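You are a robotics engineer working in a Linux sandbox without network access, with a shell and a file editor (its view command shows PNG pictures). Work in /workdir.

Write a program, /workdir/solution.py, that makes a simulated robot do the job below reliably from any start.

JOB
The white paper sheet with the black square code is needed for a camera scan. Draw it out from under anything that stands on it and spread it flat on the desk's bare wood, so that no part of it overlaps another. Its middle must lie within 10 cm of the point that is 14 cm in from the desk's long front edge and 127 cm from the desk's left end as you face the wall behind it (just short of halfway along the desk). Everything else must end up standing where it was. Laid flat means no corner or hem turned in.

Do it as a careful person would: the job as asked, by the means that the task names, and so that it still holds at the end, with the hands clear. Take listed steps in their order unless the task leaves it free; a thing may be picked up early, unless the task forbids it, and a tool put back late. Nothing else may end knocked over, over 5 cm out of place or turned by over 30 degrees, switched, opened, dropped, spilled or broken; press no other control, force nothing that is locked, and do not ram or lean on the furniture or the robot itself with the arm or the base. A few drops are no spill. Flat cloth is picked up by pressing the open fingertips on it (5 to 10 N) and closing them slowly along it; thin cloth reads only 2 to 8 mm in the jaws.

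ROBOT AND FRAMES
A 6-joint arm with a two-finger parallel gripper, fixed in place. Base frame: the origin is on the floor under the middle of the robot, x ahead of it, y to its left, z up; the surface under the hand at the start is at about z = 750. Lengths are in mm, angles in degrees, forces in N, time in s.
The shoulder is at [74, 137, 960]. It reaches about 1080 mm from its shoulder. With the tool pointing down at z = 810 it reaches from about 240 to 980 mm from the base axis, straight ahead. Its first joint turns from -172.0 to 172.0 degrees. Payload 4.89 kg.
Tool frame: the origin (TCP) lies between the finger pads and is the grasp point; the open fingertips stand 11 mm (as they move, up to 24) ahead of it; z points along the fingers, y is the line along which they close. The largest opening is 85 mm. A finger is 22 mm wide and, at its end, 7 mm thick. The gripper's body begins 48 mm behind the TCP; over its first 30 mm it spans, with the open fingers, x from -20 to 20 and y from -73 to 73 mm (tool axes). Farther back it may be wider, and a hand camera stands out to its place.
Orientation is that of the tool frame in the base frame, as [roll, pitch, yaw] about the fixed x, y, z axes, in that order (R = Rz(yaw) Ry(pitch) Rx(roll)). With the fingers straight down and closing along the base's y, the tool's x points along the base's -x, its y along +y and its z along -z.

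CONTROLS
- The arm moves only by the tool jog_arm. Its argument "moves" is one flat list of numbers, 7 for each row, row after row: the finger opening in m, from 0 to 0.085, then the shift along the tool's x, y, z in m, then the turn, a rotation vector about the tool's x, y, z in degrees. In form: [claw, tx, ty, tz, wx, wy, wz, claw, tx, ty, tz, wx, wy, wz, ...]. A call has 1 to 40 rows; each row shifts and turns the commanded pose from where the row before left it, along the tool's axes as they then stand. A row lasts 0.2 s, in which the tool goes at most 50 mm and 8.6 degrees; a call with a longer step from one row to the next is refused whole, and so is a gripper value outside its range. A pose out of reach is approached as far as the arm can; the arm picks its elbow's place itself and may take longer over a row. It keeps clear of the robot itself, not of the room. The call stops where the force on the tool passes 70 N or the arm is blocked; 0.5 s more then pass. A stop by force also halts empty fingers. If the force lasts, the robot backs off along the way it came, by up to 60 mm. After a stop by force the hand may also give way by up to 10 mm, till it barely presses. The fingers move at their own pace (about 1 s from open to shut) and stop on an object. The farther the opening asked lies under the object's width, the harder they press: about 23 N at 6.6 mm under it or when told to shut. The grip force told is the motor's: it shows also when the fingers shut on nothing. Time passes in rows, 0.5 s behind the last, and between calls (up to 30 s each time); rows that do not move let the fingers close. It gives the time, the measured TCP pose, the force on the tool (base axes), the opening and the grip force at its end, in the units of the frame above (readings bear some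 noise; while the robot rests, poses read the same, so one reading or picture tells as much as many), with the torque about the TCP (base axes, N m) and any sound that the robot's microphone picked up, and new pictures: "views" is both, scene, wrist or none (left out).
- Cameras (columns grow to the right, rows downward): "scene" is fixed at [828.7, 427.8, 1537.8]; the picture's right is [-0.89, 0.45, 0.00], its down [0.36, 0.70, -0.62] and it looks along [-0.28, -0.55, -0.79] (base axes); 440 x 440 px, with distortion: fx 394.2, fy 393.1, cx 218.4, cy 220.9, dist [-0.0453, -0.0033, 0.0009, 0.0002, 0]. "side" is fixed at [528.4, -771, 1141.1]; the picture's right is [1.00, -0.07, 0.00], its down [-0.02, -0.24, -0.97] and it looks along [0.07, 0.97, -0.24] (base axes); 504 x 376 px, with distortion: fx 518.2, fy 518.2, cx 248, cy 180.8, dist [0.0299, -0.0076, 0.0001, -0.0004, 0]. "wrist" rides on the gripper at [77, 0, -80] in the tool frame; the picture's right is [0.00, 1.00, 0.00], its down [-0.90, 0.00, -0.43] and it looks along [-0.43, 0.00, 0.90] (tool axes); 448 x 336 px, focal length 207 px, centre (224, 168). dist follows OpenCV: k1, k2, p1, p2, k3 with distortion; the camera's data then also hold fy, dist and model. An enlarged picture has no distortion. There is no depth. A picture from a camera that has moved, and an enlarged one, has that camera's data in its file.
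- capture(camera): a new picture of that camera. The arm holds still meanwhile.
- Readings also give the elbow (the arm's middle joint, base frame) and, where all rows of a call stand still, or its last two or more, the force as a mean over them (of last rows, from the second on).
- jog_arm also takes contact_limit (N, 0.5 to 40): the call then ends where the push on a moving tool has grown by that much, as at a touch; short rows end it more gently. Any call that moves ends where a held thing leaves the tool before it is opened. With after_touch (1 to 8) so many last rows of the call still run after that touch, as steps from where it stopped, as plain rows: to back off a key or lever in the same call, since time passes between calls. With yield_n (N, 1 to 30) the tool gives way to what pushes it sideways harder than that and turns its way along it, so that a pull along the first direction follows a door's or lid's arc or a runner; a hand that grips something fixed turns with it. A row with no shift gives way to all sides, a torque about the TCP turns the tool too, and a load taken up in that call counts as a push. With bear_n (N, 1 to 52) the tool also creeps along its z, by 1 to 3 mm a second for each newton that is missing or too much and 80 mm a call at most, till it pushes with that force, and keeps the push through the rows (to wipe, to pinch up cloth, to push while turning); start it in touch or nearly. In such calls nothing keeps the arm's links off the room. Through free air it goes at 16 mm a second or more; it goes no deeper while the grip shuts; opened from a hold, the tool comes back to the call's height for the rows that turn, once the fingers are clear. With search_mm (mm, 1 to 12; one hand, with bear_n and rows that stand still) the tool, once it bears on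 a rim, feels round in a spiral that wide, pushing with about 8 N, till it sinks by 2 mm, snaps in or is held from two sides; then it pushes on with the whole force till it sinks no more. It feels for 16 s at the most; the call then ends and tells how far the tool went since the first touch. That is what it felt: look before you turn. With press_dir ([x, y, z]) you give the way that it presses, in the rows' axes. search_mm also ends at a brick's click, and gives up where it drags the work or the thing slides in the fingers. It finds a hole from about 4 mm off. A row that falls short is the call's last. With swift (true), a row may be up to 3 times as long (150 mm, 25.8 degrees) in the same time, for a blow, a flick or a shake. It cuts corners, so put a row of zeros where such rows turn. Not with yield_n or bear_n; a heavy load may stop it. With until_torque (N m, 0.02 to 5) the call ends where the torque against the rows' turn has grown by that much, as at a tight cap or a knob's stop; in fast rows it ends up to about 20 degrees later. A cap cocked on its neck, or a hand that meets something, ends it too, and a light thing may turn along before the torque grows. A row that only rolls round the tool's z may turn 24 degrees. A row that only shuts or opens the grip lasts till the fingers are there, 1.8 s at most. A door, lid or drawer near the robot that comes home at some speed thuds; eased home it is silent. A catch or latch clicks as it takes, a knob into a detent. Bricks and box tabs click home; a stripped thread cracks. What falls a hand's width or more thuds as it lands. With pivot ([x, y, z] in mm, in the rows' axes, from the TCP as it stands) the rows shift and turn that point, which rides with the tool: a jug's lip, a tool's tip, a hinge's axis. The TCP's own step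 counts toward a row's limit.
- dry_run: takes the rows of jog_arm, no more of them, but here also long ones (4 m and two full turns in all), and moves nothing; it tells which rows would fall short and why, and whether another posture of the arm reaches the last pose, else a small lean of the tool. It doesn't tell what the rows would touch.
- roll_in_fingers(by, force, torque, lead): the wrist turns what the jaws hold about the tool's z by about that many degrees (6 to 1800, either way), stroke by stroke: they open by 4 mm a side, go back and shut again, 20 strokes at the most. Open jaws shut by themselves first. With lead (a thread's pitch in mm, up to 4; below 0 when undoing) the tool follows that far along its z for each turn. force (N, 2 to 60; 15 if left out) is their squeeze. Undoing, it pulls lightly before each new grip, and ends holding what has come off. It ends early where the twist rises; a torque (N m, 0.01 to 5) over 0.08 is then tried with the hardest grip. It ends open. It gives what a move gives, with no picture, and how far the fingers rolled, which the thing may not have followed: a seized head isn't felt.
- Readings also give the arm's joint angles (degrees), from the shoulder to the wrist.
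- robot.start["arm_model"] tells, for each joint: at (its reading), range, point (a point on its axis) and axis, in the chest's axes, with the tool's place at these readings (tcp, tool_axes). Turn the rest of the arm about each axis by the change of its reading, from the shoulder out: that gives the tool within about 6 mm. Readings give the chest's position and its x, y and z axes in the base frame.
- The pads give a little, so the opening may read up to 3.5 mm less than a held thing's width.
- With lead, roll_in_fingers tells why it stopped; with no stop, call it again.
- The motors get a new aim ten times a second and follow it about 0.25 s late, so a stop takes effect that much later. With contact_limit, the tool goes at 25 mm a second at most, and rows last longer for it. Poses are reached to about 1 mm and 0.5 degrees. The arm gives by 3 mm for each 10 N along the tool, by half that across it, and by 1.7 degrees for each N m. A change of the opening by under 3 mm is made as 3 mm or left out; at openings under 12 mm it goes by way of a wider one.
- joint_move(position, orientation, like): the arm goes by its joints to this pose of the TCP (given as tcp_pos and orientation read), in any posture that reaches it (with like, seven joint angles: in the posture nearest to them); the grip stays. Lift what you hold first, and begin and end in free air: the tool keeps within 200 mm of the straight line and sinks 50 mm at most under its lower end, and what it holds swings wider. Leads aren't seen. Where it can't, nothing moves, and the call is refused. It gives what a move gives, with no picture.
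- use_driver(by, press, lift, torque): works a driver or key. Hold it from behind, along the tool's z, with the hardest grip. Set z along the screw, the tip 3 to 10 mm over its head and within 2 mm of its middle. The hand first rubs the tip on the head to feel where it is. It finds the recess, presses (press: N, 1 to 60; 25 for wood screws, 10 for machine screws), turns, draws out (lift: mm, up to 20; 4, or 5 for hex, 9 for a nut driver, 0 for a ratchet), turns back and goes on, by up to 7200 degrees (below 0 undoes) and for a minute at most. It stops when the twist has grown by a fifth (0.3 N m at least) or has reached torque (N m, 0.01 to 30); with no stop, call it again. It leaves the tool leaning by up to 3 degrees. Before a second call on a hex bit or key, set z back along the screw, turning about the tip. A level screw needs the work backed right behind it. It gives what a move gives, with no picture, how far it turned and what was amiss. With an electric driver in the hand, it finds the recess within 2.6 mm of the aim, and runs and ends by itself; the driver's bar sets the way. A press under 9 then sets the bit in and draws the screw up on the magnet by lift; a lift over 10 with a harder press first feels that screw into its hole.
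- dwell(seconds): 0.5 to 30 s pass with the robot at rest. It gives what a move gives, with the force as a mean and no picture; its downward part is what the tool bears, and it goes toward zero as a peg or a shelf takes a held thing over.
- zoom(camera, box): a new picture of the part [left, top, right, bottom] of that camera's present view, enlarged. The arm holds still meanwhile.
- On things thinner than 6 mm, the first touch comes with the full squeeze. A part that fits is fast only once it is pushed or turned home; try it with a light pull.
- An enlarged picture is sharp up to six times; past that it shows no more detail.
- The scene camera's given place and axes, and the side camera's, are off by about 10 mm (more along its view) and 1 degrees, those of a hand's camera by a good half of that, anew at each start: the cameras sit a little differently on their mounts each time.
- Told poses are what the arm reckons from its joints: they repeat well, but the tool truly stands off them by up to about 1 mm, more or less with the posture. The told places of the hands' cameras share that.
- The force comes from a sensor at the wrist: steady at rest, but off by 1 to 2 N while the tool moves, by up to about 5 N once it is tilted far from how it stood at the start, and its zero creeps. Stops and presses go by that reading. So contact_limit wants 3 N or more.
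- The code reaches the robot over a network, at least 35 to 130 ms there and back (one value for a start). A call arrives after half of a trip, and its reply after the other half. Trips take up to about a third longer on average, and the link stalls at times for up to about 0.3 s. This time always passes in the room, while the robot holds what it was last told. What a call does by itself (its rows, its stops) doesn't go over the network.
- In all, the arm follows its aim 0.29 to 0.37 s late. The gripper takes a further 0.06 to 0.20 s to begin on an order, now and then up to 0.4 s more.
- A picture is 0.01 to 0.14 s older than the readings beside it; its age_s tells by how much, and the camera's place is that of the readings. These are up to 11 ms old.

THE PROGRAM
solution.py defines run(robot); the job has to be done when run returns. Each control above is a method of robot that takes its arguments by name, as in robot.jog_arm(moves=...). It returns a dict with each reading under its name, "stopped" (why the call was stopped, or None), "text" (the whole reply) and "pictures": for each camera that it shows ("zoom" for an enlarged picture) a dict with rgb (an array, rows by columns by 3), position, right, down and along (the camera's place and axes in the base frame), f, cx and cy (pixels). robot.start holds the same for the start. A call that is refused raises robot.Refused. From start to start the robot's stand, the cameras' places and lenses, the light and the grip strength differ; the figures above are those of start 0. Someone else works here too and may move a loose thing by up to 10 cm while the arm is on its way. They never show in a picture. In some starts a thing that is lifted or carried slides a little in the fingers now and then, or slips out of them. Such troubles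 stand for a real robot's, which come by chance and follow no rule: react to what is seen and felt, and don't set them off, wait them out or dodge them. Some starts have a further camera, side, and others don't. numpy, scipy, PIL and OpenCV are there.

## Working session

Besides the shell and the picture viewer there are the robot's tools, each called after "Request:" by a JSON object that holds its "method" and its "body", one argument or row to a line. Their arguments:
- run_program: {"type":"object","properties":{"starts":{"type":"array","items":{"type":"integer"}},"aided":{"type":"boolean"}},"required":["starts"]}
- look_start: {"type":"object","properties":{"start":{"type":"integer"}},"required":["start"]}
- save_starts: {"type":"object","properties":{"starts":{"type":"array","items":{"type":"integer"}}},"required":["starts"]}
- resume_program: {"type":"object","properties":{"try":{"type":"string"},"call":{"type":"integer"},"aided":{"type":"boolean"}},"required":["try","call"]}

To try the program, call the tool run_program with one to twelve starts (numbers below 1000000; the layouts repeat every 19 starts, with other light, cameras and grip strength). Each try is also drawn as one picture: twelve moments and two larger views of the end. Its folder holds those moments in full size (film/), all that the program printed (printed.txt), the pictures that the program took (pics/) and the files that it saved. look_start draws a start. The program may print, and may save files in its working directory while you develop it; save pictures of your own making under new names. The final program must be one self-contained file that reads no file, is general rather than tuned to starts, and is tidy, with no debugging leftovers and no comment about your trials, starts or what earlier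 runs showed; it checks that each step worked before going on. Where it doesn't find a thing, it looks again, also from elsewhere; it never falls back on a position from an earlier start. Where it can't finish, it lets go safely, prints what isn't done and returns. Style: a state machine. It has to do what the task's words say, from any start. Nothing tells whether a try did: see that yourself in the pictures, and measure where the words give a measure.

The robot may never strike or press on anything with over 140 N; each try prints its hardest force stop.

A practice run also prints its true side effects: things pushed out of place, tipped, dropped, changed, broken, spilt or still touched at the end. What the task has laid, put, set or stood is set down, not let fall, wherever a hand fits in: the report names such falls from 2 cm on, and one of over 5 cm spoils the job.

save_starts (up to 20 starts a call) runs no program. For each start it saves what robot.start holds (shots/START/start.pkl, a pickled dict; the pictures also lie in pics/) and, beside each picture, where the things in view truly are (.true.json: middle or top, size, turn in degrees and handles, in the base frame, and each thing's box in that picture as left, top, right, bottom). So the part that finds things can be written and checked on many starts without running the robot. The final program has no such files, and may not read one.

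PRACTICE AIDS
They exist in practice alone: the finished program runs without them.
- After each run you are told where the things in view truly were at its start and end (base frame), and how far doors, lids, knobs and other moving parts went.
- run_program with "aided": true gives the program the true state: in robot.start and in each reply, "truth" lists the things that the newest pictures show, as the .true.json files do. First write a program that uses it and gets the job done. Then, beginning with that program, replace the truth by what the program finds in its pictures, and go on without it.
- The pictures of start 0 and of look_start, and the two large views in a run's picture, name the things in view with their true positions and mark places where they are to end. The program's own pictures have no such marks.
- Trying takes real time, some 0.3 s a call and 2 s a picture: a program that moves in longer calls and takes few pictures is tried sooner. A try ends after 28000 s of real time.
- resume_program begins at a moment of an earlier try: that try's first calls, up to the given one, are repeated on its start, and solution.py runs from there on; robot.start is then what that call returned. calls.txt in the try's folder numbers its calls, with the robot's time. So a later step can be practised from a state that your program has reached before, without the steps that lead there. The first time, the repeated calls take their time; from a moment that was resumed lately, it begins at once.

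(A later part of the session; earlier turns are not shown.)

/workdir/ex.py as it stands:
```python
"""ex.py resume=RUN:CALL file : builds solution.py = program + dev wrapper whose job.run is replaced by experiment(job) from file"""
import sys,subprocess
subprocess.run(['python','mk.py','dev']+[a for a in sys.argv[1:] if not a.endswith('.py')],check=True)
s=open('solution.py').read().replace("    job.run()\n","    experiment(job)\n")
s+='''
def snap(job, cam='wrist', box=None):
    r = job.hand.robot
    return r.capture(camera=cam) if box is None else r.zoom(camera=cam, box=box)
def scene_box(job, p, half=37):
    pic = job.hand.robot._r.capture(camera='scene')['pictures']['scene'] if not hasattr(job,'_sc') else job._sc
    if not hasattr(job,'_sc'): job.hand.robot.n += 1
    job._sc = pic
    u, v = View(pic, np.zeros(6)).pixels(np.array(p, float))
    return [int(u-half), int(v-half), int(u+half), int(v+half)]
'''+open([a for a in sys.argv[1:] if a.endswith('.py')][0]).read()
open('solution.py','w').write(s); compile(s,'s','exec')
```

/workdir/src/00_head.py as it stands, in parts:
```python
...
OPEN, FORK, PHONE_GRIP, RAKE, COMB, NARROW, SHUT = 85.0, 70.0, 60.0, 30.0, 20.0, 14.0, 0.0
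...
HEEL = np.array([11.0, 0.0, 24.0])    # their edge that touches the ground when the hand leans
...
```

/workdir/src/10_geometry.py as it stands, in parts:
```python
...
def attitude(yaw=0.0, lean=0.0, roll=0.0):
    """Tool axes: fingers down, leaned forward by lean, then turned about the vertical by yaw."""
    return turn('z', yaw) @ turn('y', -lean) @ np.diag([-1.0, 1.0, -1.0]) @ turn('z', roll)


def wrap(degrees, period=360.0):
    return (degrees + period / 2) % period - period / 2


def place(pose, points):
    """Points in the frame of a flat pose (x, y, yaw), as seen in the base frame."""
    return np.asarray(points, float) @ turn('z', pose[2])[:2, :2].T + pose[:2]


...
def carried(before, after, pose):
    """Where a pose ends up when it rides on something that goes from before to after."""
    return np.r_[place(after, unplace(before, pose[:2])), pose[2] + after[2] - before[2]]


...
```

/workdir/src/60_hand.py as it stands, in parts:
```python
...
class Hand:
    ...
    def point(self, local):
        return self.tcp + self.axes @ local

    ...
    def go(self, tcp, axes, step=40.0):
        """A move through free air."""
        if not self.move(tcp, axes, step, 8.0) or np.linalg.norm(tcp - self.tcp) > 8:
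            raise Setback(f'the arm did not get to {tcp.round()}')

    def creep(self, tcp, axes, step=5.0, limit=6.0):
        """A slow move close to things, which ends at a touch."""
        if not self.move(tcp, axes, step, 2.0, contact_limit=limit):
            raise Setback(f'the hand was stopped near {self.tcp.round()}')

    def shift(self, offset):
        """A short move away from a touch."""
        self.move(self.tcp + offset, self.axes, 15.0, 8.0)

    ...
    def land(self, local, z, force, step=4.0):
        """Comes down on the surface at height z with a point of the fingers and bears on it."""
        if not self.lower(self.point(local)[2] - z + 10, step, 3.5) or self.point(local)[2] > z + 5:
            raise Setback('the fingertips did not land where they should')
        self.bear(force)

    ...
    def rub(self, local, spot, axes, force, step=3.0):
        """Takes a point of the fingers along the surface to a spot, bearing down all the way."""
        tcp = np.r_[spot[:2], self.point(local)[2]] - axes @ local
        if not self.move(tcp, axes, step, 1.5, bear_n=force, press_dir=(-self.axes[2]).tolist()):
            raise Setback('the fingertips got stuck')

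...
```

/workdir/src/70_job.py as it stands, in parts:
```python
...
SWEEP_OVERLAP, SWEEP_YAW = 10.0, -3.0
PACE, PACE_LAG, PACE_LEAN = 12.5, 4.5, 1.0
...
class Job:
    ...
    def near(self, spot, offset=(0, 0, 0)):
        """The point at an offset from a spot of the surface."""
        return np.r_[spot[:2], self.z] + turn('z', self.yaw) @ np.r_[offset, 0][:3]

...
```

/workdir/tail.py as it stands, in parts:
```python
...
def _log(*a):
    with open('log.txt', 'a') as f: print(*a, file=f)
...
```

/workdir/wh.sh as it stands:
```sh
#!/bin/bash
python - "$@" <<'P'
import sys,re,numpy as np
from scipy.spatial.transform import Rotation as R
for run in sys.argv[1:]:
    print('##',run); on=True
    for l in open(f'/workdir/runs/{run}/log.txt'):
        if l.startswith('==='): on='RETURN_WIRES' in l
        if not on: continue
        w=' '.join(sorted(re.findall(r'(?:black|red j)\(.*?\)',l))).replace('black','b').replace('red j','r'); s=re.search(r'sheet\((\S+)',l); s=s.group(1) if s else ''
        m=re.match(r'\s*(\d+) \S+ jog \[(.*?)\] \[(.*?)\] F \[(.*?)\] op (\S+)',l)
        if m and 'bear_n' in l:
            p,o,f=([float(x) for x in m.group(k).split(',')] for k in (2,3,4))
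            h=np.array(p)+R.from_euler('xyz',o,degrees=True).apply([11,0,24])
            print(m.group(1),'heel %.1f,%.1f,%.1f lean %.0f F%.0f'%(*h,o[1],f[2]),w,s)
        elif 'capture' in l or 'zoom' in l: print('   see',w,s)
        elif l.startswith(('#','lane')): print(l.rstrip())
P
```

```bash
cd /workdir && ls runs/070_start18386 runs/070_start18386/pics | head -60; ls runs | tail -32; ./wh.sh 068_start33 | cut -c1-150; ./wh.sh 075_start33 | cut -c1-150
```

```text
runs/070_start18386:
calls.txt
film
film.png
pics
printed.txt
solution.py

runs/070_start18386/pics:
000_scene.json
000_scene.png
000_side.json
000_side.png
000_wrist.json
000_wrist.png
002_wrist.json
002_wrist.png
006_zoom.json
006_zoom.png
011_zoom.json
011_zoom.png
013_zoom.json
013_zoom.png
016_zoom.json
016_zoom.png
018_zoom.json
018_zoom.png
021_wrist.json
021_wrist.png
023_zoom.json
023_zoom.png
026_zoom.json
026_zoom.png
028_zoom.json
028_zoom.png
030_zoom.json
030_zoom.png
033_zoom.json
033_zoom.png
035_zoom.json
035_zoom.png
040_zoom.json
040_zoom.png
042_zoom.json
042_zoom.png
046_wrist.json
046_wrist.png
048_wrist.json
048_wrist.png
052_wrist.json
052_wrist.png
058_zoom.json
058_zoom.png
060_zoom.json
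060_zoom.png
063_zoom.json
063_zoom.png
067_wrist.json
067_wrist.png
069_wrist.json
067_start29
067_start30
067_start31
068_start32
068_start33
068_start34
068_start35
068_start36
068_start37
069_start1001
069_start2052
069_start3107
069_start4160
069_start5219
069_start6274
070_start140498
070_start18386
070_start29441
070_start351555
070_start7333
070_start862610
071_start33
072_start33
073_start33
074_start33
075_start33
076_start18386
076_start241
076_start38
076_start39
076_start40
076_start41
## 068_start33
   see b(875,27,754 a-9 top754) r(886,24,754 a-7 top754) 781,18,-25.7
103 heel 876.1,32.5,755.2 lean 1 F3 b(875,27,754 a-9 top755) r(886,24,754 a-8 top755) 781,18,-25.7
104 heel 891.7,32.1,755.2 lean 1 F4 b(890,26,755 a-9 top756) r(896,25,754 a-13 top755) 781,18,-25.7
108 heel 887.4,31.5,755.2 lean 1 F3 b(890,26,755 a-8 top756) r(896,25,754 a-13 top755) 781,18,-25.7
109 heel 901.8,31.5,755.0 lean 1 F6 b(901,27,755 a-12 top757) r(904,24,755 a-15 top757) 782,18,-25.7
113 heel 897.8,31.5,755.1 lean 1 F3 b(900,27,754 a-11 top755) r(904,24,754 a-14 top755) 782,18,-25.7
114 heel 912.2,29.7,755.3 lean 1 F5 b(912,25,755 a-9 top757) r(914,23,754 a-10 top756) 782,18,-25.7
118 heel 909.3,30.6,755.1 lean 1 F3 b(912,25,754 a-9 top755) r(914,23,754 a-10 top755) 782,18,-25.7
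119 heel 922.8,30.3,755.3 lean 1 F2 b(920,24,754 a-3 top755) r(922,22,754 a-5 top754) 782,18,-25.7
   see  782,18,-25.7
   see b(919,24,754 a-2 top754) r(922,22,754 a-4 top754) 782,18,-25.7
   see b(919,24,754 a-2 top754) r(922,22,754 a-4 top754) 782,18,-25.7
   see b(919,24,754 a-2 top754) r(922,22,754 a-4 top754) 782,18,-25.7
136 heel 918.8,28.7,753.7 lean 25 F5 b(919,24,754 a-2 top754) r(922,22,754 a-4 top754) 782,18,-25.7
137 heel 937.6,28.4,753.6 lean 28 F5 b(932,24,754 a-7 top754) r(934,22,754 a-9 top754) 782,18,-25.7
138 heel 956.2,28.9,753.7 lean 32 F3 b(950,24,754 a-9 top754) r(952,22,754 a-10 top754) 782,18,-25.7
139 heel 974.7,28.9,753.8 lean 36 F5 b(968,24,754 a-8 top754) r(971,22,754 a-11 top754) 782,18,-25.7
140 heel 994.4,28.9,753.7 lean 38 F3 b(988,24,754 a-8 top754) r(990,21,754 a-10 top754) 782,18,-25.7
141 heel 1012.1,29.6,753.9 lean 41 F3 b(1005,25,754 a-8 top755) r(1007,22,754 a-11 top754) 782,18,-25.7
   see  782,18,-25.7
   see  782,18,-25.7
## 075_start33
# start [884.3  32.7   0. ] aside 4.4515023151538475
102 heel 874.3,34.5,754.8 lean 1 F3 b(875,27,754 a-9 top755) r(886,24,754 a-7 top754) 781,18,-25.7
103 heel 889.9,34.4,754.9 lean 1 F4 b(890,27,754 a-10 top755) r(897,26,754 a-14 top755) 782,18,-25.7
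   see b(891,27,754 a-11 top755) r(897,25,754 a-14 top755) 782,18,-25.7
108 heel 886.7,34.6,754.6 lean 1 F3 b(890,27,754 a-9 top755) r(897,25,754 a-14 top754) 782,18,-25.7
109 heel 902.2,34.1,754.6 lean 1 F4 b(904,27,754 a-11 top755) r(911,26,754 a-19 top755) 782,18,-25.7
   see b(905,27,754 a-12 top755) r(911,26,754 a-19 top754) 782,18,-25.7
114 heel 898.1,34.6,754.4 lean 1 F3 b(905,27,754 a-12 top755) r(911,26,754 a-18 top754) 782,18,-25.7
115 heel 914.6,35.1,754.3 lean 1 F5 b(920,29,755 a-15 top756) r(923,26,754 a-19 top755) 782,18,-25.7
   see b(920,29,754 a-15 top755) r(923,26,754 a-19 top754) 782,18,-25.7
120 heel 910.6,35.0,753.5 lean 1 F3 b(921,29,754 a-15 top755) r(923,26,754 a-19 top754) 782,18,-25.7
121 heel 926.1,34.9,753.7 lean 1 F1 b(935,29,754 a-15 top755) r(937,26,754 a-18 top754) 783,18,-25.7
   see b(936,29,754 a-15 top755) r(937,26,754 a-18 top754) 783,18,-25.7
   see b(937,29,755 a-19 top757) r(937,26,754 a-18 top754) 783,18,-25.7
```

```bash
cd /workdir && ls runs/070_start18386/pics | grep png | sed -n 24,50p | tr '\n' ' '; cat cl.py | head -30; cat sp.py; sed -n 60,120p src/60_hand.py; grep -n "COMB\|HEEL\|TOE\|TIP " src/00_head.py
```

```text
063_zoom.png 067_wrist.png 069_wrist.png 071_wrist.png 074_wrist.png 076_wrist.png 079_wrist.png 081_wrist.png 084_wrist.png 086_wrist.png 089_wrist.png 091_wrist.png 095_wrist.png 100_zoom.png 105_zoom.png 123_zoom.png 134_zoom.png 136_zoom.png 138_zoom.png 169_zoom.png 172_zoom.png 174_zoom.png 176_zoom.png 194_zoom.png 197_zoom.png 199_zoom.png 201_zoom.png import sys,glob,pickle,cv2,numpy as np
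rows=[]
for run in sys.argv[1:]:
    ims=[]
    for f in sorted(glob.glob(f'/workdir/runs/{run}/v*.pkl'))[:4]:
        im=pickle.load(open(f,'rb'))['rgb'][160:235,170:280].astype(np.float32)
        ims.append(cv2.resize((255*(im/255)**0.6).astype(np.uint8),None,fx=3.3,fy=3.3,interpolation=cv2.INTER_CUBIC))
    rows.append(np.hstack(ims))
cv2.imwrite('/workdir/pics/w.png',np.vstack(rows)[...,::-1])
"""sp.py out cols scale run:n,n (numbers of the run's pics folder)"""
import sys,glob,numpy as np,cv2
from PIL import Image
out,cols,sc=sys.argv[1],int(sys.argv[2]),float(sys.argv[3]); ims=[]
for a in sys.argv[4:]:
    r,ns=a.split(':')
    for n in ns.split(','):
        im=cv2.resize(np.array(Image.open(glob.glob(f'/workdir/runs/{r}/pics/{int(n):03d}_*.png')[0]).convert('RGB')),None,fx=sc,fy=sc,interpolation=cv2.INTER_CUBIC)
        cv2.putText(im,f'{r[-7:]}:{n}',(5,15),0,0.5,(255,255,0),1); ims.append(im)
h=max(i.shape[0] for i in ims); w=max(i.shape[1] for i in ims); rows=(len(ims)+cols-1)//cols
o=np.zeros((rows*h,cols*w,3),np.uint8)
for k,i in enumerate(ims): o[k//cols*h:k//cols*h+i.shape[0],k%cols*w:k%cols*w+i.shape[1]]=i
Image.fromarray(o).save(out); print(o.shape)
    def lower(self, depth, step, limit):
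        """Goes down by depth at most; tells whether something was touched."""
        return not self.move(self.tcp - [0, 0, depth], self.axes, step, 2.0, contact_limit=limit)

    def land(self, local, z, force, step=4.0):
        """Comes down on the surface at height z with a point of the fingers and bears on it."""
        if not self.lower(self.point(local)[2] - z + 10, step, 3.5) or self.point(local)[2] > z + 5:
            raise Setback('the fingertips did not land where they should')
        self.bear(force)

    def bear(self, force):
        self.jog([np.zeros(6)] * 3, bear_n=force, press_dir=(-self.axes[2]).tolist())

    def rub(self, local, spot, axes, force, step=3.0):
        """Takes a point of the fingers along the surface to a spot, bearing down all the way."""
        tcp = np.r_[spot[:2], self.point(local)[2]] - axes @ local
        if not self.move(tcp, axes, step, 1.5, bear_n=force, press_dir=(-self.axes[2]).tolist()):
            raise Setback('the fingertips got stuck')

    def grip(self, claw):
        self.claw = claw
        self.jog([np.zeros(6)])

    def flip(self, spot):
        """Changes between the two postures of the wrist, in the free air over a spot at the desk's edge.

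        Flipped, the camera is over the fingers, so that they can come in almost level.
        """
        postures = {False: (spot + [0, 0, 300], attitude(), [-20, 0, 0, 100, 106, 90, -20]),
                    True: (spot + [140, 0, 250], attitude(0, 60, 180), [-20, 0, 0, 130, 10, -90, 0])}
        self.go(*postures[self.flipped][:2])
        tcp, axes, joints = postures[not self.flipped]
        angles = Rotation.from_matrix(axes).as_euler('xyz', degrees=True)
        self.note(self.robot.joint_move(position=tcp.tolist(), orientation=angles.tolist(), like=joints))
        if self.stopped:
            raise Setback('the wrist did not turn over')
        self.flipped = not self.flipped

    def view(self, target=None, zoom=1.0):
        """A picture from where the hand is, enlarged around the target."""
        if target is None:
            return View(self.robot.capture(camera='wrist')['pictures']['wrist'], self.mount)
        local = (target - self.point(self.camera_place)) @ self.axes @ self.camera_axes
        size = np.array(self.lens.rgb.shape[1::-1])
        middle = self.lens.centre + self.lens.focal * local[:2] / local[2]
        corner = np.clip(middle - size / zoom / 2, 0, size - size / zoom)
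        box = np.r_[corner, corner + size / zoom].astype(int).tolist()
        return View(self.robot.zoom(camera='wrist', box=box)['pictures']['zoom'], self.mount)

    def look(self, eye, target, zoom, roll=0.0):
        """A picture of the target, taken with the fingers open and the camera at eye."""
        along = (target - eye) / np.linalg.norm(target - eye)
        right = np.cross([0, 0, 1.0], along) / np.linalg.norm(along[:2])
        axes = np.c_[right, np.cross(along, right), along] @ turn('z', roll) @ self.camera_axes.T
        tcp = eye - axes @ self.camera_place
        self.claw = OPEN
        self.go(tcp, axes)
        if self.opening < OPEN - 5:
            self.grip(OPEN)
        return self.view(target, zoom)

31:OPEN, FORK, PHONE_GRIP, RAKE, COMB, NARROW, SHUT = 85.0, 70.0, 60.0, 30.0, 20.0, 14.0, 0.0
33:TIP = np.array([0.0, 0.0, 24.0])      # middle of the fingertips when they are nearly shut
34:HEEL = np.array([11.0, 0.0, 24.0])    # their edge that touches the ground when the hand leans
35:TOE = np.array([-11.0, 0.0, 17.5])    # their opposite edge when they are spread to a fork
```

```bash
cd /workdir && python sp.py pics/w.png 2 1.5 070_start18386:134,138 && grep -n "GRIPPER\|finger" src/00_head.py | head
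```

```text
(504, 1344, 3)
3:The phone is lifted aside. The sheet is then towed to the edge of the mat by the pressing fingertips, with
33:TIP = np.array([0.0, 0.0, 24.0])      # middle of the fingertips when they are nearly shut
```

View /workdir/pics/w.png

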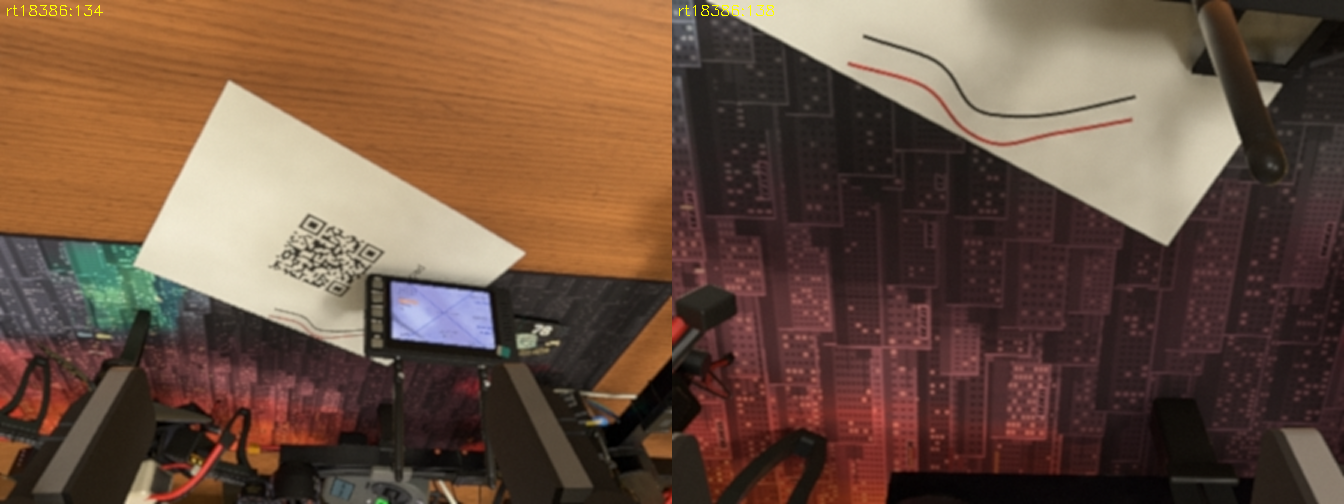

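```bash
cd /workdir && sed -n 138,170p runs/070_start18386/calls.txt | cut -c1-170; ./wh.sh 056_start241 | cut -c1-140 | head -16; cat e1.py | head -50
```

```text
138 224.4 s jog_arm
139 225.3 s jog_arm
140 227.9 s jog_arm
141 230.4 s jog_arm
142 230.4 s zoom
143 232.9 s jog_arm
144 233.0 s zoom
145 237.2 s jog_arm
146 237.2 s zoom
147 239.9 s jog_arm
148 240.0 s zoom
149 242.6 s jog_arm
150 250.1 s jog_arm
151 253.5 s jog_arm
152 255.5 s jog_arm
153 256.8 s jog_arm
154 258.9 s jog_arm
155 261.3 s jog_arm
156 263.4 s jog_arm
157 265.5 s jog_arm
158 267.6 s jog_arm
159 268.6 s jog_arm
160 269.5 s jog_arm
161 271.4 s jog_arm
162 274.0 s jog_arm
163 276.7 s jog_arm
164 276.7 s zoom
165 279.2 s jog_arm
166 279.4 s zoom
167 283.6 s jog_arm
168 283.6 s zoom
169 286.4 s jog_arm
170 286.4 s zoom
## 056_start241
   see b(876,-28,754) r(887,-31,754) 782,-34,-27.0
103 heel 880.8,-22.1,754.7 lean 0 F3 b(876,-28,754) r(887,-31,754) 782,-34,-27.0
104 heel 903.7,-21.0,754.7 lean 0 F1 b(896,-27,754) r(903,-29,754) 782,-34,-26.9
108 heel 896.7,-22.2,754.6 lean -0 F4 b(896,-27,754) r(903,-29,754) 782,-34,-27.0
109 heel 919.4,-21.4,754.7 lean 0 F2 b(907,-25,754) r(915,-28,754) 782,-34,-26.9
113 heel 912.8,-21.1,754.6 lean 0 F4 b(907,-25,754) r(915,-28,754) 782,-34,-26.9
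114 heel 936.7,-20.1,754.7 lean 0 F3 b(917,-24,754) r(930,-26,754) 782,-34,-26.9
118 heel 928.2,-20.9,753.0 lean 26 F4 b(917,-24,754) r(931,-26,754) 782,-34,-26.9
119 heel 950.1,-20.0,752.9 lean 31 F2 b(917,-24,754) r(943,-27,754) 782,-34,-26.9
120 heel 970.2,-20.4,752.8 lean 35 F2 b(917,-24,754) r(963,-27,754) 782,-34,-26.9
121 heel 992.2,-20.2,753.0 lean 38 F2 b(917,-24,754) r(985,-27,754) 782,-34,-26.9
122 heel 1013.9,-20.3,753.0 lean 41 F2 b(917,-24,754) r(1006,-27,754) 782,-34,-26.9
   see b(917,-24,754) 782,-34,-26.9
   see b(917,-24,754) r(1006,-27,754) 782,-34,-26.9
   see b(917,-24,754) r(1006,-27,754) 782,-34,-26.9
LEFT, CLAW = 2.0, 0.0
def experiment(job):
    hand = job.hand
    end = min((job.home[w] for w in job.wires), key=job.depth)
    start = min((job.seen[w] for w in job.wires), key=job.depth)
    lane = np.r_[job.near(end, (0, -3))[:2], job.yaw]
    ahead, aside = unplace(lane, start[:2])
    _log('# start', start, 'aside', aside)
    heel = lambda ahead, up=0.0: job.near(lane, (ahead, np.clip(aside, -4, 6) + LEFT, up))
    axes = attitude(job.yaw + SWEEP_YAW, PACE_LEAN)
    edge = next(h for h in range(-150, -30) if not job.on_sheet(heel(h), 14))
    hand.claw = CLAW
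    hand.go(heel(-120, 210), attitude(job.yaw + SWEEP_YAW))
    hand.creep(heel(-120, 45), axes)
    halts = np.linspace(ahead - SWEEP_OVERLAP, edge, int((edge - ahead + SWEEP_OVERLAP) / PACE) + 2)
    for a, b in zip(halts, halts[1:]):
        hand.creep(heel(a, 8) - axes @ HEEL, axes)
        hand.land(HEEL, job.z, 3.0, step=2.0)
        hand.rub(HEEL, heel(b + PACE_LAG), axes, 3.0, step=2.5); snap(job)
        hand.shift([0, 0, 8])
    snap(job)
```

```bash
cd /workdir && cat dev.py | cut -c1-200; cat mk.py | cut -c1-200; grep -n "black" runs/068_start33/log.txt | sed -n 100,101p | cut -c1-600
```

```text
import glob,pickle,time,sys
DEBUG=False
exec(''.join(open(f).read() for f in sorted(glob.glob('/workdir/src/*.py'))))
def P(run,n): return pickle.load(open(f'/workdir/runs/{run}/{n}.pkl','rb'))
def T(p,name):
    for t in p['truth']:
        if t['name']==name: return t
def sheet_truth(p):
    c=np.array(T(p,'marker sheet')['own_corners'])[:,:2]; d=c[3]-c[0]+c[2]-c[1]; e=c[0]-c[1]+c[3]-c[2]
    return np.r_[c.mean(0), np.degrees(np.arctan2(e[1],e[0]))-90]
S19=[0,1,2,3,4,6,9,11,12,13,15,18]
np.set_printoptions(precision=1,suppress=True,linewidth=200)
"""mk.py final | dev [stop=STATE] [trace] [resume=RUN:CALL]"""
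import re,sys,glob,pickle,base64
src=''.join(open(f).read() for f in sorted(glob.glob('/workdir/src/*.py')))
if sys.argv[1]=='dev':
    t=open('/workdir/tail.py').read()
    for a in sys.argv[2:]:
        if a.startswith('stop='): t=t.replace('_STOP = None','_STOP = %r'%a[5:])
        if a=='trace': t=t.replace('_TRACE = False','_TRACE = True')
        if a.startswith('resume='):
            items=[]
            for one in a[7:].split(','):
                r,n=one.split(':'); d=pickle.load(open('/workdir/runs/%s/j%03d.pkl'%(r,int(n)),'rb'))
                lines=[l for l in open('/workdir/runs/%s/log.txt'%r) if re.match(r'\s*\d+ \S+ (jog|joi)',l) and int(l.split()[0])<=int(n)]
                items.append((int(n),d,eval(re.search(r'\[.*?\]',lines[-1]).group(0))))
            t=t.replace('_RESUME = None','_RESUME = %r'%base64.b64encode(pickle.dumps(items)).decode())
    src+=t
open('/workdir/solution.py','w').write(src); compile(src,'s','exec'); print(len(src.splitlines()),'lines; longest',max(map(len,src.split('# =====')[0].splitlines())))
```

```bash
cd /workdir && cat tail.py | cut -c1-220; python - <<'P'
import pickle,glob
f=sorted(glob.glob('/workdir/runs/068_start33/*.pkl'))
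print(len(f),[x.split('/')[-1] for x in f[:8]])
for x in f:
    d=pickle.load(open(x,'rb'))
    if isinstance(d,dict) and d.get('truth'):
        t=[t for t in d['truth'] if 'jumper' in t['name']]
        if t: print(x,t); break
P
```

```text
# ======================= development wrapper (not part of the final program)
import pickle as _pk, base64 as _b64, traceback as _tb, time as _time
_RESUME = None
_STOP = None
_NAMES = ('marker sheet', 'video receiver', 'phone', 'black jumper wire', 'red jumper wire', 'usb stick', 'inner heavy motor', 'aisle side small motor')
def _log(*a):
    with open('log.txt', 'a') as f: print(*a, file=f)
def _tr(r):
    out = []
    for t in r.get('truth', []) or []:
        if t['name'] == 'marker sheet':
            c = np.array(t['own_corners'])[:, :2]; e = c[0] - c[1] + c[3] - c[2]
            out.append('sheet(%.0f,%.0f,%.1f top%.0f c0=%.0f%s)' % (*c.mean(0), np.degrees(np.arctan2(e[1], e[0])) - 90, t['top_z'], t['own_corners'][0][2], '' if t.get('lies_open') == 1 else ' open%s' % t.get('lies_open
        elif 'motor' in t['name'] and t['name'] in _NAMES:
            out.append('%s(%.0f,%.0f)' % ('big' if 'heavy' in t['name'] else 'small', *t['centre'][:2]))
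        elif 'wire' in t['name'] and t['name'] in _NAMES:
            c = np.array(t['corners']); e = c[0] - c[2]
            out.append('%s(%.0f,%.0f,%.0f a%.0f top%.0f)' % (t['name'][:5], *t['centre'], wrap(np.degrees(np.arctan2(e[1], e[0])) - 90, 180), t['top_z']))
        elif t['name'] in _NAMES:
            out.append('%s(%.0f,%.0f,%.0f%s)' % (t['name'][:5], *t['centre'], '' if t.get('yaw') is None else ' y%.0f t%s' % (t['yaw'] + 90, t.get('tilt'))))
    return ' '.join(out)
class _Proxy:
    def __init__(s, robot, n=0):
        s._r = robot; s.start = robot.start; s.Refused = robot.Refused; s.n = n; s.aided = bool(robot.start.get('truth'))
    def __getattr__(s, name):
        def call(**k):
            if name == 'jog_arm' and s.aided and _TRACE and ('bear_n' in k or 'contact_limit' in k): k['views'] = 'wrist'
            r = getattr(s._r, name)(**k); s.n += 1
            if name in ('zoom', 'capture'):
                pic = dict(next(iter(r['pictures'].values()))); pic['truth'] = r.get('truth', [])
                _pk.dump(pic, open('v%03d.pkl' % s.n, 'wb')); _log('%3d %s' % (s.n, name), _tr(r))
            else:
                _log('%3d %.1f %s' % (s.n, r['time'], name[:3]), r['tcp_pos'], r['orientation'], 'F', r['contact_force'], 'op', r['opening'], r['finger_force'],
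                     {a: b for a, b in k.items() if a in ('bear_n', 'contact_limit')} or '', (r['stopped'] or '')[:70], r.get('sound') or '', _tr(r) if 'views' in k else '')
            return r
        return call
_TRACE = False
_KEYS = 'z wood_z yaw wood mat_edge goal park tilt tows bumps check_again'.split()
_watch = Hold.watch
def _watched(self):
    ok = _watch(self); _log('    held', ok, self.stance(), 'seat', self.seat, round(float(self.slant), 1)); return ok
Hold.watch = _watched
_search = Panel.search
def _searched(self, *a):
    s = _search(self, *a)
    if self is RECEIVER: _log('    stance', s)
    return s
Panel.search = _searched
def _dump(job):
    key = lambda t: t.name
    return dict({k: getattr(job, k) for k in _KEYS}, state=job.state.name, mount=job.hand.mount, flipped=job.hand.flipped, claw=job.hand.claw,
                visits={k.name: v for k, v in job.visits.items()}, wires=[(w.course, w.red) for w in job.wires],
                home={key(t): p for t, p in job.home.items()}, seen={key(t): p for t, p in job.seen.items()})
def run(robot):
    np.set_printoptions(precision=1, suppress=True, linewidth=200)
    if _RESUME:
        n, d, _ = min(_pk.loads(_b64.b64decode(_RESUME)), key=lambda i: np.linalg.norm(np.array(i[2]) - robot.start['tcp_pos']) if 'tcp_pos' in robot.start else 0)
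        proxy = _Proxy(robot, n); proxy.start = robot.jog_arm(moves=[d['claw'] / 1000, 0, 0, 0, 0, 0, 0], views='wrist'); proxy.n += 1
        proxy.aided = bool(proxy.start.get('truth'))
        job = Job(proxy)
        for k in _KEYS: setattr(job, k, d.get(k, 0))
        job.state = State[d['state']]; job.hand.mount = d['mount']; job.hand.flipped = d['flipped']; job.hand.claw = d['claw']
        job.visits = Counter({State[k]: v for k, v in d['visits'].items()}); job.wires = [Wire(*w) for w in d['wires']]
        things = {t.name: t for t in [SHEET, PHONE, RECEIVER] + job.wires}
        job.home = {things[k]: v for k, v in d['home'].items()}; job.seen = {things[k]: v for k, v in d['seen'].items()}
    else:
        proxy = _Proxy(robot); job = Job(proxy)
    step = job.step
    def logged():
        before = job.state
        _pk.dump(_dump(job), open('j%03d.pkl' % proxy.n, 'wb'))
        _log('=== call', proxy.n, before.name)
        if _STOP == before.name: job.state = State.END; return
        step()
        _log('    ->', job.state.name, {t.name: p.round(1).tolist() for t, p in job.seen.items()})
        if before is State.NOTE_PLACES: _log('    mount', job.hand.mount, 'z', job.z, 'yaw', job.yaw, 'mat', job.mat_edge, 'goal', job.goal, 'park', job.park)
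    job.step = logged
    job.run()
53 ['j000.pkl', 'j002.pkl', 'j015.pkl', 'j019.pkl', 'j027.pkl', 'j064.pkl', 'j066.pkl', 'j083.pkl']
/workdir/runs/068_start33/v035.pkl [{'name': 'black jumper wire', 'centre': [1006.0, 26.0, 754.0], 'corners': [[1002.0, 83.0, 754.0], [1002.0, 83.0, 754.0], [991.0, -29.0, 754.0], [991.0, -29.0, 754.0]], 'top_z': 754.0}, {'name': 'red jumper wire', 'centre': [1017.0, 24.0, 754.0], 'corners': [[1013.0, 84.0, 754.0], [1013.0, 84.0, 754.0], [1003.0, -34.0, 754.0], [1003.0, -34.0, 754.0]], 'top_z': 754.0}]
```

```bash
cd /workdir && python - <<'P'
from dev import *
d=pickle.load(open('runs/068_start33/j096.pkl','rb'))
print(d['state'],d['seen'],d['home'],d['yaw'],d['z'])
for c,red in d['wires']:
    print(red); print(np.round(c[np.argsort(c[:,1])][6:32],1).tolist())
P
cat runs/068_start33/log.txt | sed -n '/call 96/,$p' | sed -n 8,22p | cut -c1-130
```

```text
RETURN_WIRES {'sheet': array([781.9,  19.2, -25.6]), 'phone': array([ 707.2, -327. ,   -2.7]), 'receiver': array([806.1, 124.6,  -2.1]), 'dark wire': array([884.3,  32.7,   0. ]), 'red wire': array([895.3,  32.5,   0. ])} {'sheet': array([918.8,  13.1, -22.5]), 'phone': array([930.5, -25.6,  -2.4]), 'receiver': array([937.1, 119.7,   1.1]), 'dark wire': array([1020.3,   32.2,    3.2]), 'red wire': array([1031.3,   32.7,    3.2])} 0.40851913437035137 752.3141836308051
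False
[[-21.7, -38.2], [-21.0, -35.3], [-19.8, -32.5], [-18.3, -29.8], [-16.2, -27.2], [-13.5, -24.6], [-10.2, -22.4], [-6.5, -20.1], [-3.5, -17.8], [-1.4, -15.1], [-0.1, -12.3], [0.7, -9.4], [1.1, -6.4], [1.1, -3.4], [1.2, -0.3], [1.1, 2.8], [0.9, 5.9], [0.5, 9.2], [0.1, 12.3], [-0.5, 15.4], [-1.2, 18.7], [-1.9, 21.8], [-2.8, 25.2], [-3.8, 28.4], [-4.7, 31.8], [-5.8, 35.0]]
True
[[-22.1, -44.5], [-21.4, -41.6], [-20.4, -38.7], [-19.4, -35.9], [-17.8, -33.2], [-15.8, -30.6], [-13.0, -27.9], [-10.0, -25.5], [-6.9, -23.1], [-4.2, -20.6], [-2.1, -18.0], [-0.5, -15.3], [1.0, -12.4], [2.0, -9.5], [2.7, -6.7], [3.1, -3.8], [2.8, -0.5], [2.3, 2.6], [1.3, 5.8], [0.1, 9.1], [-1.0, 12.4], [-2.0, 15.7], [-2.9, 18.9], [-3.7, 22.2], [-4.5, 25.3], [-5.5, 28.6]]
103 170.4 jog [886.8, 31.9, 779.3] [179.8, 0.7, 177.2] F [-0.3, -0.3, 2.9] op 19.7 0.1 {'bear_n': 3.0}   sheet(781,18,-25.7 top754
104 172.4 jog [902.3, 31.6, 779.4] [-179.9, 1.0, 177.2] F [-2.0, 0.0, 4.2] op 19.7 0.0 {'bear_n': 3.0}   sheet(781,18,-25.7 top754
105 173.3 jog [902.1, 31.6, 787.3] [-179.9, 1.0, 177.7] F [-0.3, 0.0, 0.0] op 19.7 0.1    
106 174.3 jog [897.8, 30.9, 784.2] [-179.9, 1.1, 177.2] F [0.0, -0.6, 0.7] op 19.7 0.1 {'contact_limit': 6.0}   sheet(781,18,-25.7
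107 175.8 jog [897.9, 31.0, 779.5] [-179.9, 1.0, 177.2] F [0.1, -0.4, 1.7] op 19.7 0.0 {'contact_limit': 3.5} stopped in row 5: th
108 177.1 jog [897.9, 31.0, 779.4] [-179.9, 1.1, 177.2] F [0.1, -0.4, 3.3] op 19.7 0.0 {'bear_n': 3.0}   sheet(781,18,-25.7 top754
109 179.0 jog [912.4, 31.0, 779.2] [-179.9, 0.9, 177.2] F [-4.0, 0.2, 5.8] op 19.7 0.1 {'bear_n': 3.0}   sheet(782,18,-25.7 top754
110 179.9 jog [913.0, 30.5, 786.0] [-179.9, 1.0, 177.2] F [-0.4, 0.1, 0.2] op 19.7 0.0    
111 180.7 jog [908.2, 31.1, 785.1] [179.7, 1.3, 177.7] F [-0.2, 0.1, 0.8] op 19.7 0.1 {'contact_limit': 6.0}   sheet(781,18,-25.8 
112 182.5 jog [908.2, 31.0, 779.4] [179.7, 1.3, 177.7] F [-0.2, -0.5, 1.9] op 19.7 0.0 {'contact_limit': 3.5} stopped in row 6: th
113 183.8 jog [908.2, 31.0, 779.3] [179.7, 1.3, 177.7] F [-0.1, -0.6, 3.0] op 19.7 0.1 {'bear_n': 3.0}   sheet(782,18,-25.7 top754
114 185.8 jog [922.9, 29.3, 779.4] [-179.9, 0.7, 177.7] F [-3.4, 0.9, 4.6] op 19.7 0.1 {'bear_n': 3.0}   sheet(782,18,-25.7 top754
115 186.7 jog [922.7, 29.1, 786.6] [-179.9, 0.8, 177.7] F [-0.5, 0.2, 0.4] op 19.7 0.0    
116 187.6 jog [919.9, 30.1, 785.0] [-179.9, 0.9, 177.2] F [-0.4, -0.2, 0.3] op 19.7 0.0 {'contact_limit': 6.0}   sheet(782,18,-25.
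117 189.2 jog [920.0, 30.1, 779.4] [-179.9, 0.8, 177.2] F [-0.3, -0.2, 2.0] op 19.7 0.0 {'contact_limit': 3.5} stopped in row 6: t
```

```bash
cd /workdir && cat > e2.py <<'P'
TRIALS = [(20, -5, 3)] * 12 + [(20, 0, 3)] * 12 + [(20, -5, 6)] * 8 + [(20, 0, 6)] * 12 + [(14, 4, 6)] * 12
def wtruth(job):
    r = job.hand.robot.capture(camera='wrist'); out = {}
    for t in r['truth']:
        if 'jumper' in t['name']:
            c = np.array(t['corners']); e = c[0] - c[2]
            out[t['name'][0]] = (np.r_[t['centre'][:2], wrap(np.degrees(np.arctan2(e[1], e[0])) - 90, 180)], t['top_z'], t['centre'][2])
    return out
def experiment(job):
    hand = job.hand
    start = min((job.seen[w] for w in job.wires), key=job.depth)
    axes = attitude(job.yaw + SWEEP_YAW, PACE_LEAN)
    hand.claw = COMB
    hand.go(job.near(start, (10, 0, 210)), attitude(job.yaw + SWEEP_YAW))
    hand.creep(job.near(start, (10, 0, 45)), axes)
    w = wtruth(job); ref = w['b'][0]
    for i, (claw, left, force) in enumerate(TRIALS):
        bow = carried(ref, w['b'][0], start)
        sign = 1 if bow[0] < start[0] + 8 else -1
        yaw = job.yaw + SWEEP_YAW + np.clip(bow[2], -12, 12)
        axes = attitude(yaw, PACE_LEAN)
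        a = np.r_[place(bow, (-9 if sign > 0 else -12, left)), job.z]
        hand.claw = claw
        try:
            hand.creep(a + [0, 0, 8] - axes @ HEEL, axes)
            hand.land(HEEL, job.z, force, step=2.0); z0 = hand.point(HEEL)[2]
            hand.rub(HEEL, a + [16 * sign, np.clip(start[1] - bow[1], -3, 3), 0], attitude(yaw - np.clip(bow[2], -4, 4), PACE_LEAN), force, step=2.5); z1 = hand.point(HEEL)[2]
        except Setback as s:
            _log('# setback', s); z0 = z1 = 0
        hand.shift([0, 0, 8])
        w = {**w, **wtruth(job)}
        caught = [k for k in w if w[k][1] > 757.5]
        _log('# %d claw %d left %d F %d dir %+d z %.1f %.1f' % (i, claw, left, force, sign, z0, z1), *['%s%s top%.0f' % (k, w[k][0].round(), w[k][1]) for k in sorted(w)], 'CAUGHT' if caught else '')
        for _ in range(8):
            if not caught: break
            hand.robot.dwell(seconds=5); w = {**w, **wtruth(job)}
            caught = [k for k in w if w[k][1] > 757.5]
            _log('#    wait', *['%s%s top%.0f' % (k, w[k][0].round(), w[k][1]) for k in sorted(w)])
P
python ex.py resume=068_start33:96 e2.py
```

```text
1318 lines; longest 113
```

Request:
{"method": "resume_program", "body": {
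  "try": "068_start33",
  "call": 96,
  "aided": true
}}

```text
start 33: the program ran to its end; ended at 1133 s after 548 calls; force stops 0; side effects: phone was pushed out of place; picture: runs/077_start33/film.png
truly, at the start (base frame, mm): marker sheet middle [917.0, 13.0, 753.0], its own corners [[877.0, 190.0, 753.0], [763.0, -84.0, 753.0], [957.0, -165.0, 753.0], [1071.0, 109.0, 754.0]], 100% lying open; desk front strip top [600.0, -370.0, 750.0], turned -90.0 degrees; aisle side propeller middle [851.0, -140.0, 870.0], turned -90.0 degrees; aisle side small motor middle [857.0, -156.0, 857.0], turned to 0.0 degrees (shut 0.0, open 360.0)
truly, at the end (base frame, mm): marker sheet middle [782.0, 18.0, 752.0], its own corners [[752.0, 198.0, 752.0], [623.0, -70.0, 750.0], [812.0, -161.0, 753.0], [941.0, 106.0, 753.0]], 100% lying open; desk front strip top [600.0, -370.0, 750.0], turned -90.0 degrees; red jumper wire middle [893.0, 26.0, 755.0]; black jumper wire middle [891.0, 27.0, 755.0]; receiver stand middle [849.0, 125.0, 770.0], turned to 58.0 degrees (shut 0.0, open 58.0); receiver search button middle [803.0, 65.0, 811.0], slid to -0.0 (shut 0.0, open 1.0); receiver power button middle [807.0, 65.0, 825.0], slid to -0.0 (shut 0.0, open 1.0); receiver band button middle [799.0, 65.0, 798.0], slid to -0.0 (shut 0.0, open 1.0); receiver channel button middle [795.0, 65.0, 784.0], slid to -0.0 (shut 0.0, open 1.0); receiver record button middle [791.0, 65.0, 771.0], slid to -0.0 (shut 0.0, open 1.0); inner whip aerial middle [831.0, 84.0, 874.0], turned to -0.9 degrees (shut 0.0, open 75.0); video receiver middle [809.0, 126.0, 793.0], turned -92.0 degrees; desk mat middle [983.0, -78.0, 751.0], turned -88.0 degrees; inner heavy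 motor middle [1034.0, 14.0, 864.0], turned to -0.0 degrees (shut 0.0, open 360.0); outer whip aerial middle [835.0, 160.0, 877.0], turned to -1.0 degrees (shut 0.0, open 75.0); propeller nut middle [1034.0, 14.0, 911.0], turned -90.0 degrees
truly, parts that move: aisle side small motor turns from 0 (shut) to 360 (open) degrees: 0 at the start, 0 to 0 on the way, 0 at the end; inner whip aerial turns from 0 (shut) to 75 (open) degrees: -0.1 at the start, -0.9 to -0.1 on the way, -0.9 at the end; receiver power button slides from 0 (shut) to 1 (open) mm: -0 at the start, -0 to -0 on the way, -0 at the end; outer whip aerial turns from 0 (shut) to 75 (open) degrees: -0.1 at the start, -1 to -0.1 on the way, -1 at the end; receiver search button slides from 0 (shut) to 1 (open) mm: -0 at the start, -0 to -0 on the way, -0 at the end; receiver band button slides from 0 (shut) to 1 (open) mm: -0 at the start, -0 to -0 on the way, -0 at the end; receiver channel button slides from 0 (shut) to 1 (open) mm: -0 at the start, -0 to -0 on the way, -0 at the end; inner heavy motor turns from 0 (shut) to 360 (open) degrees: -0 at the start, -0 to -0 on the way, -0 at the end
```

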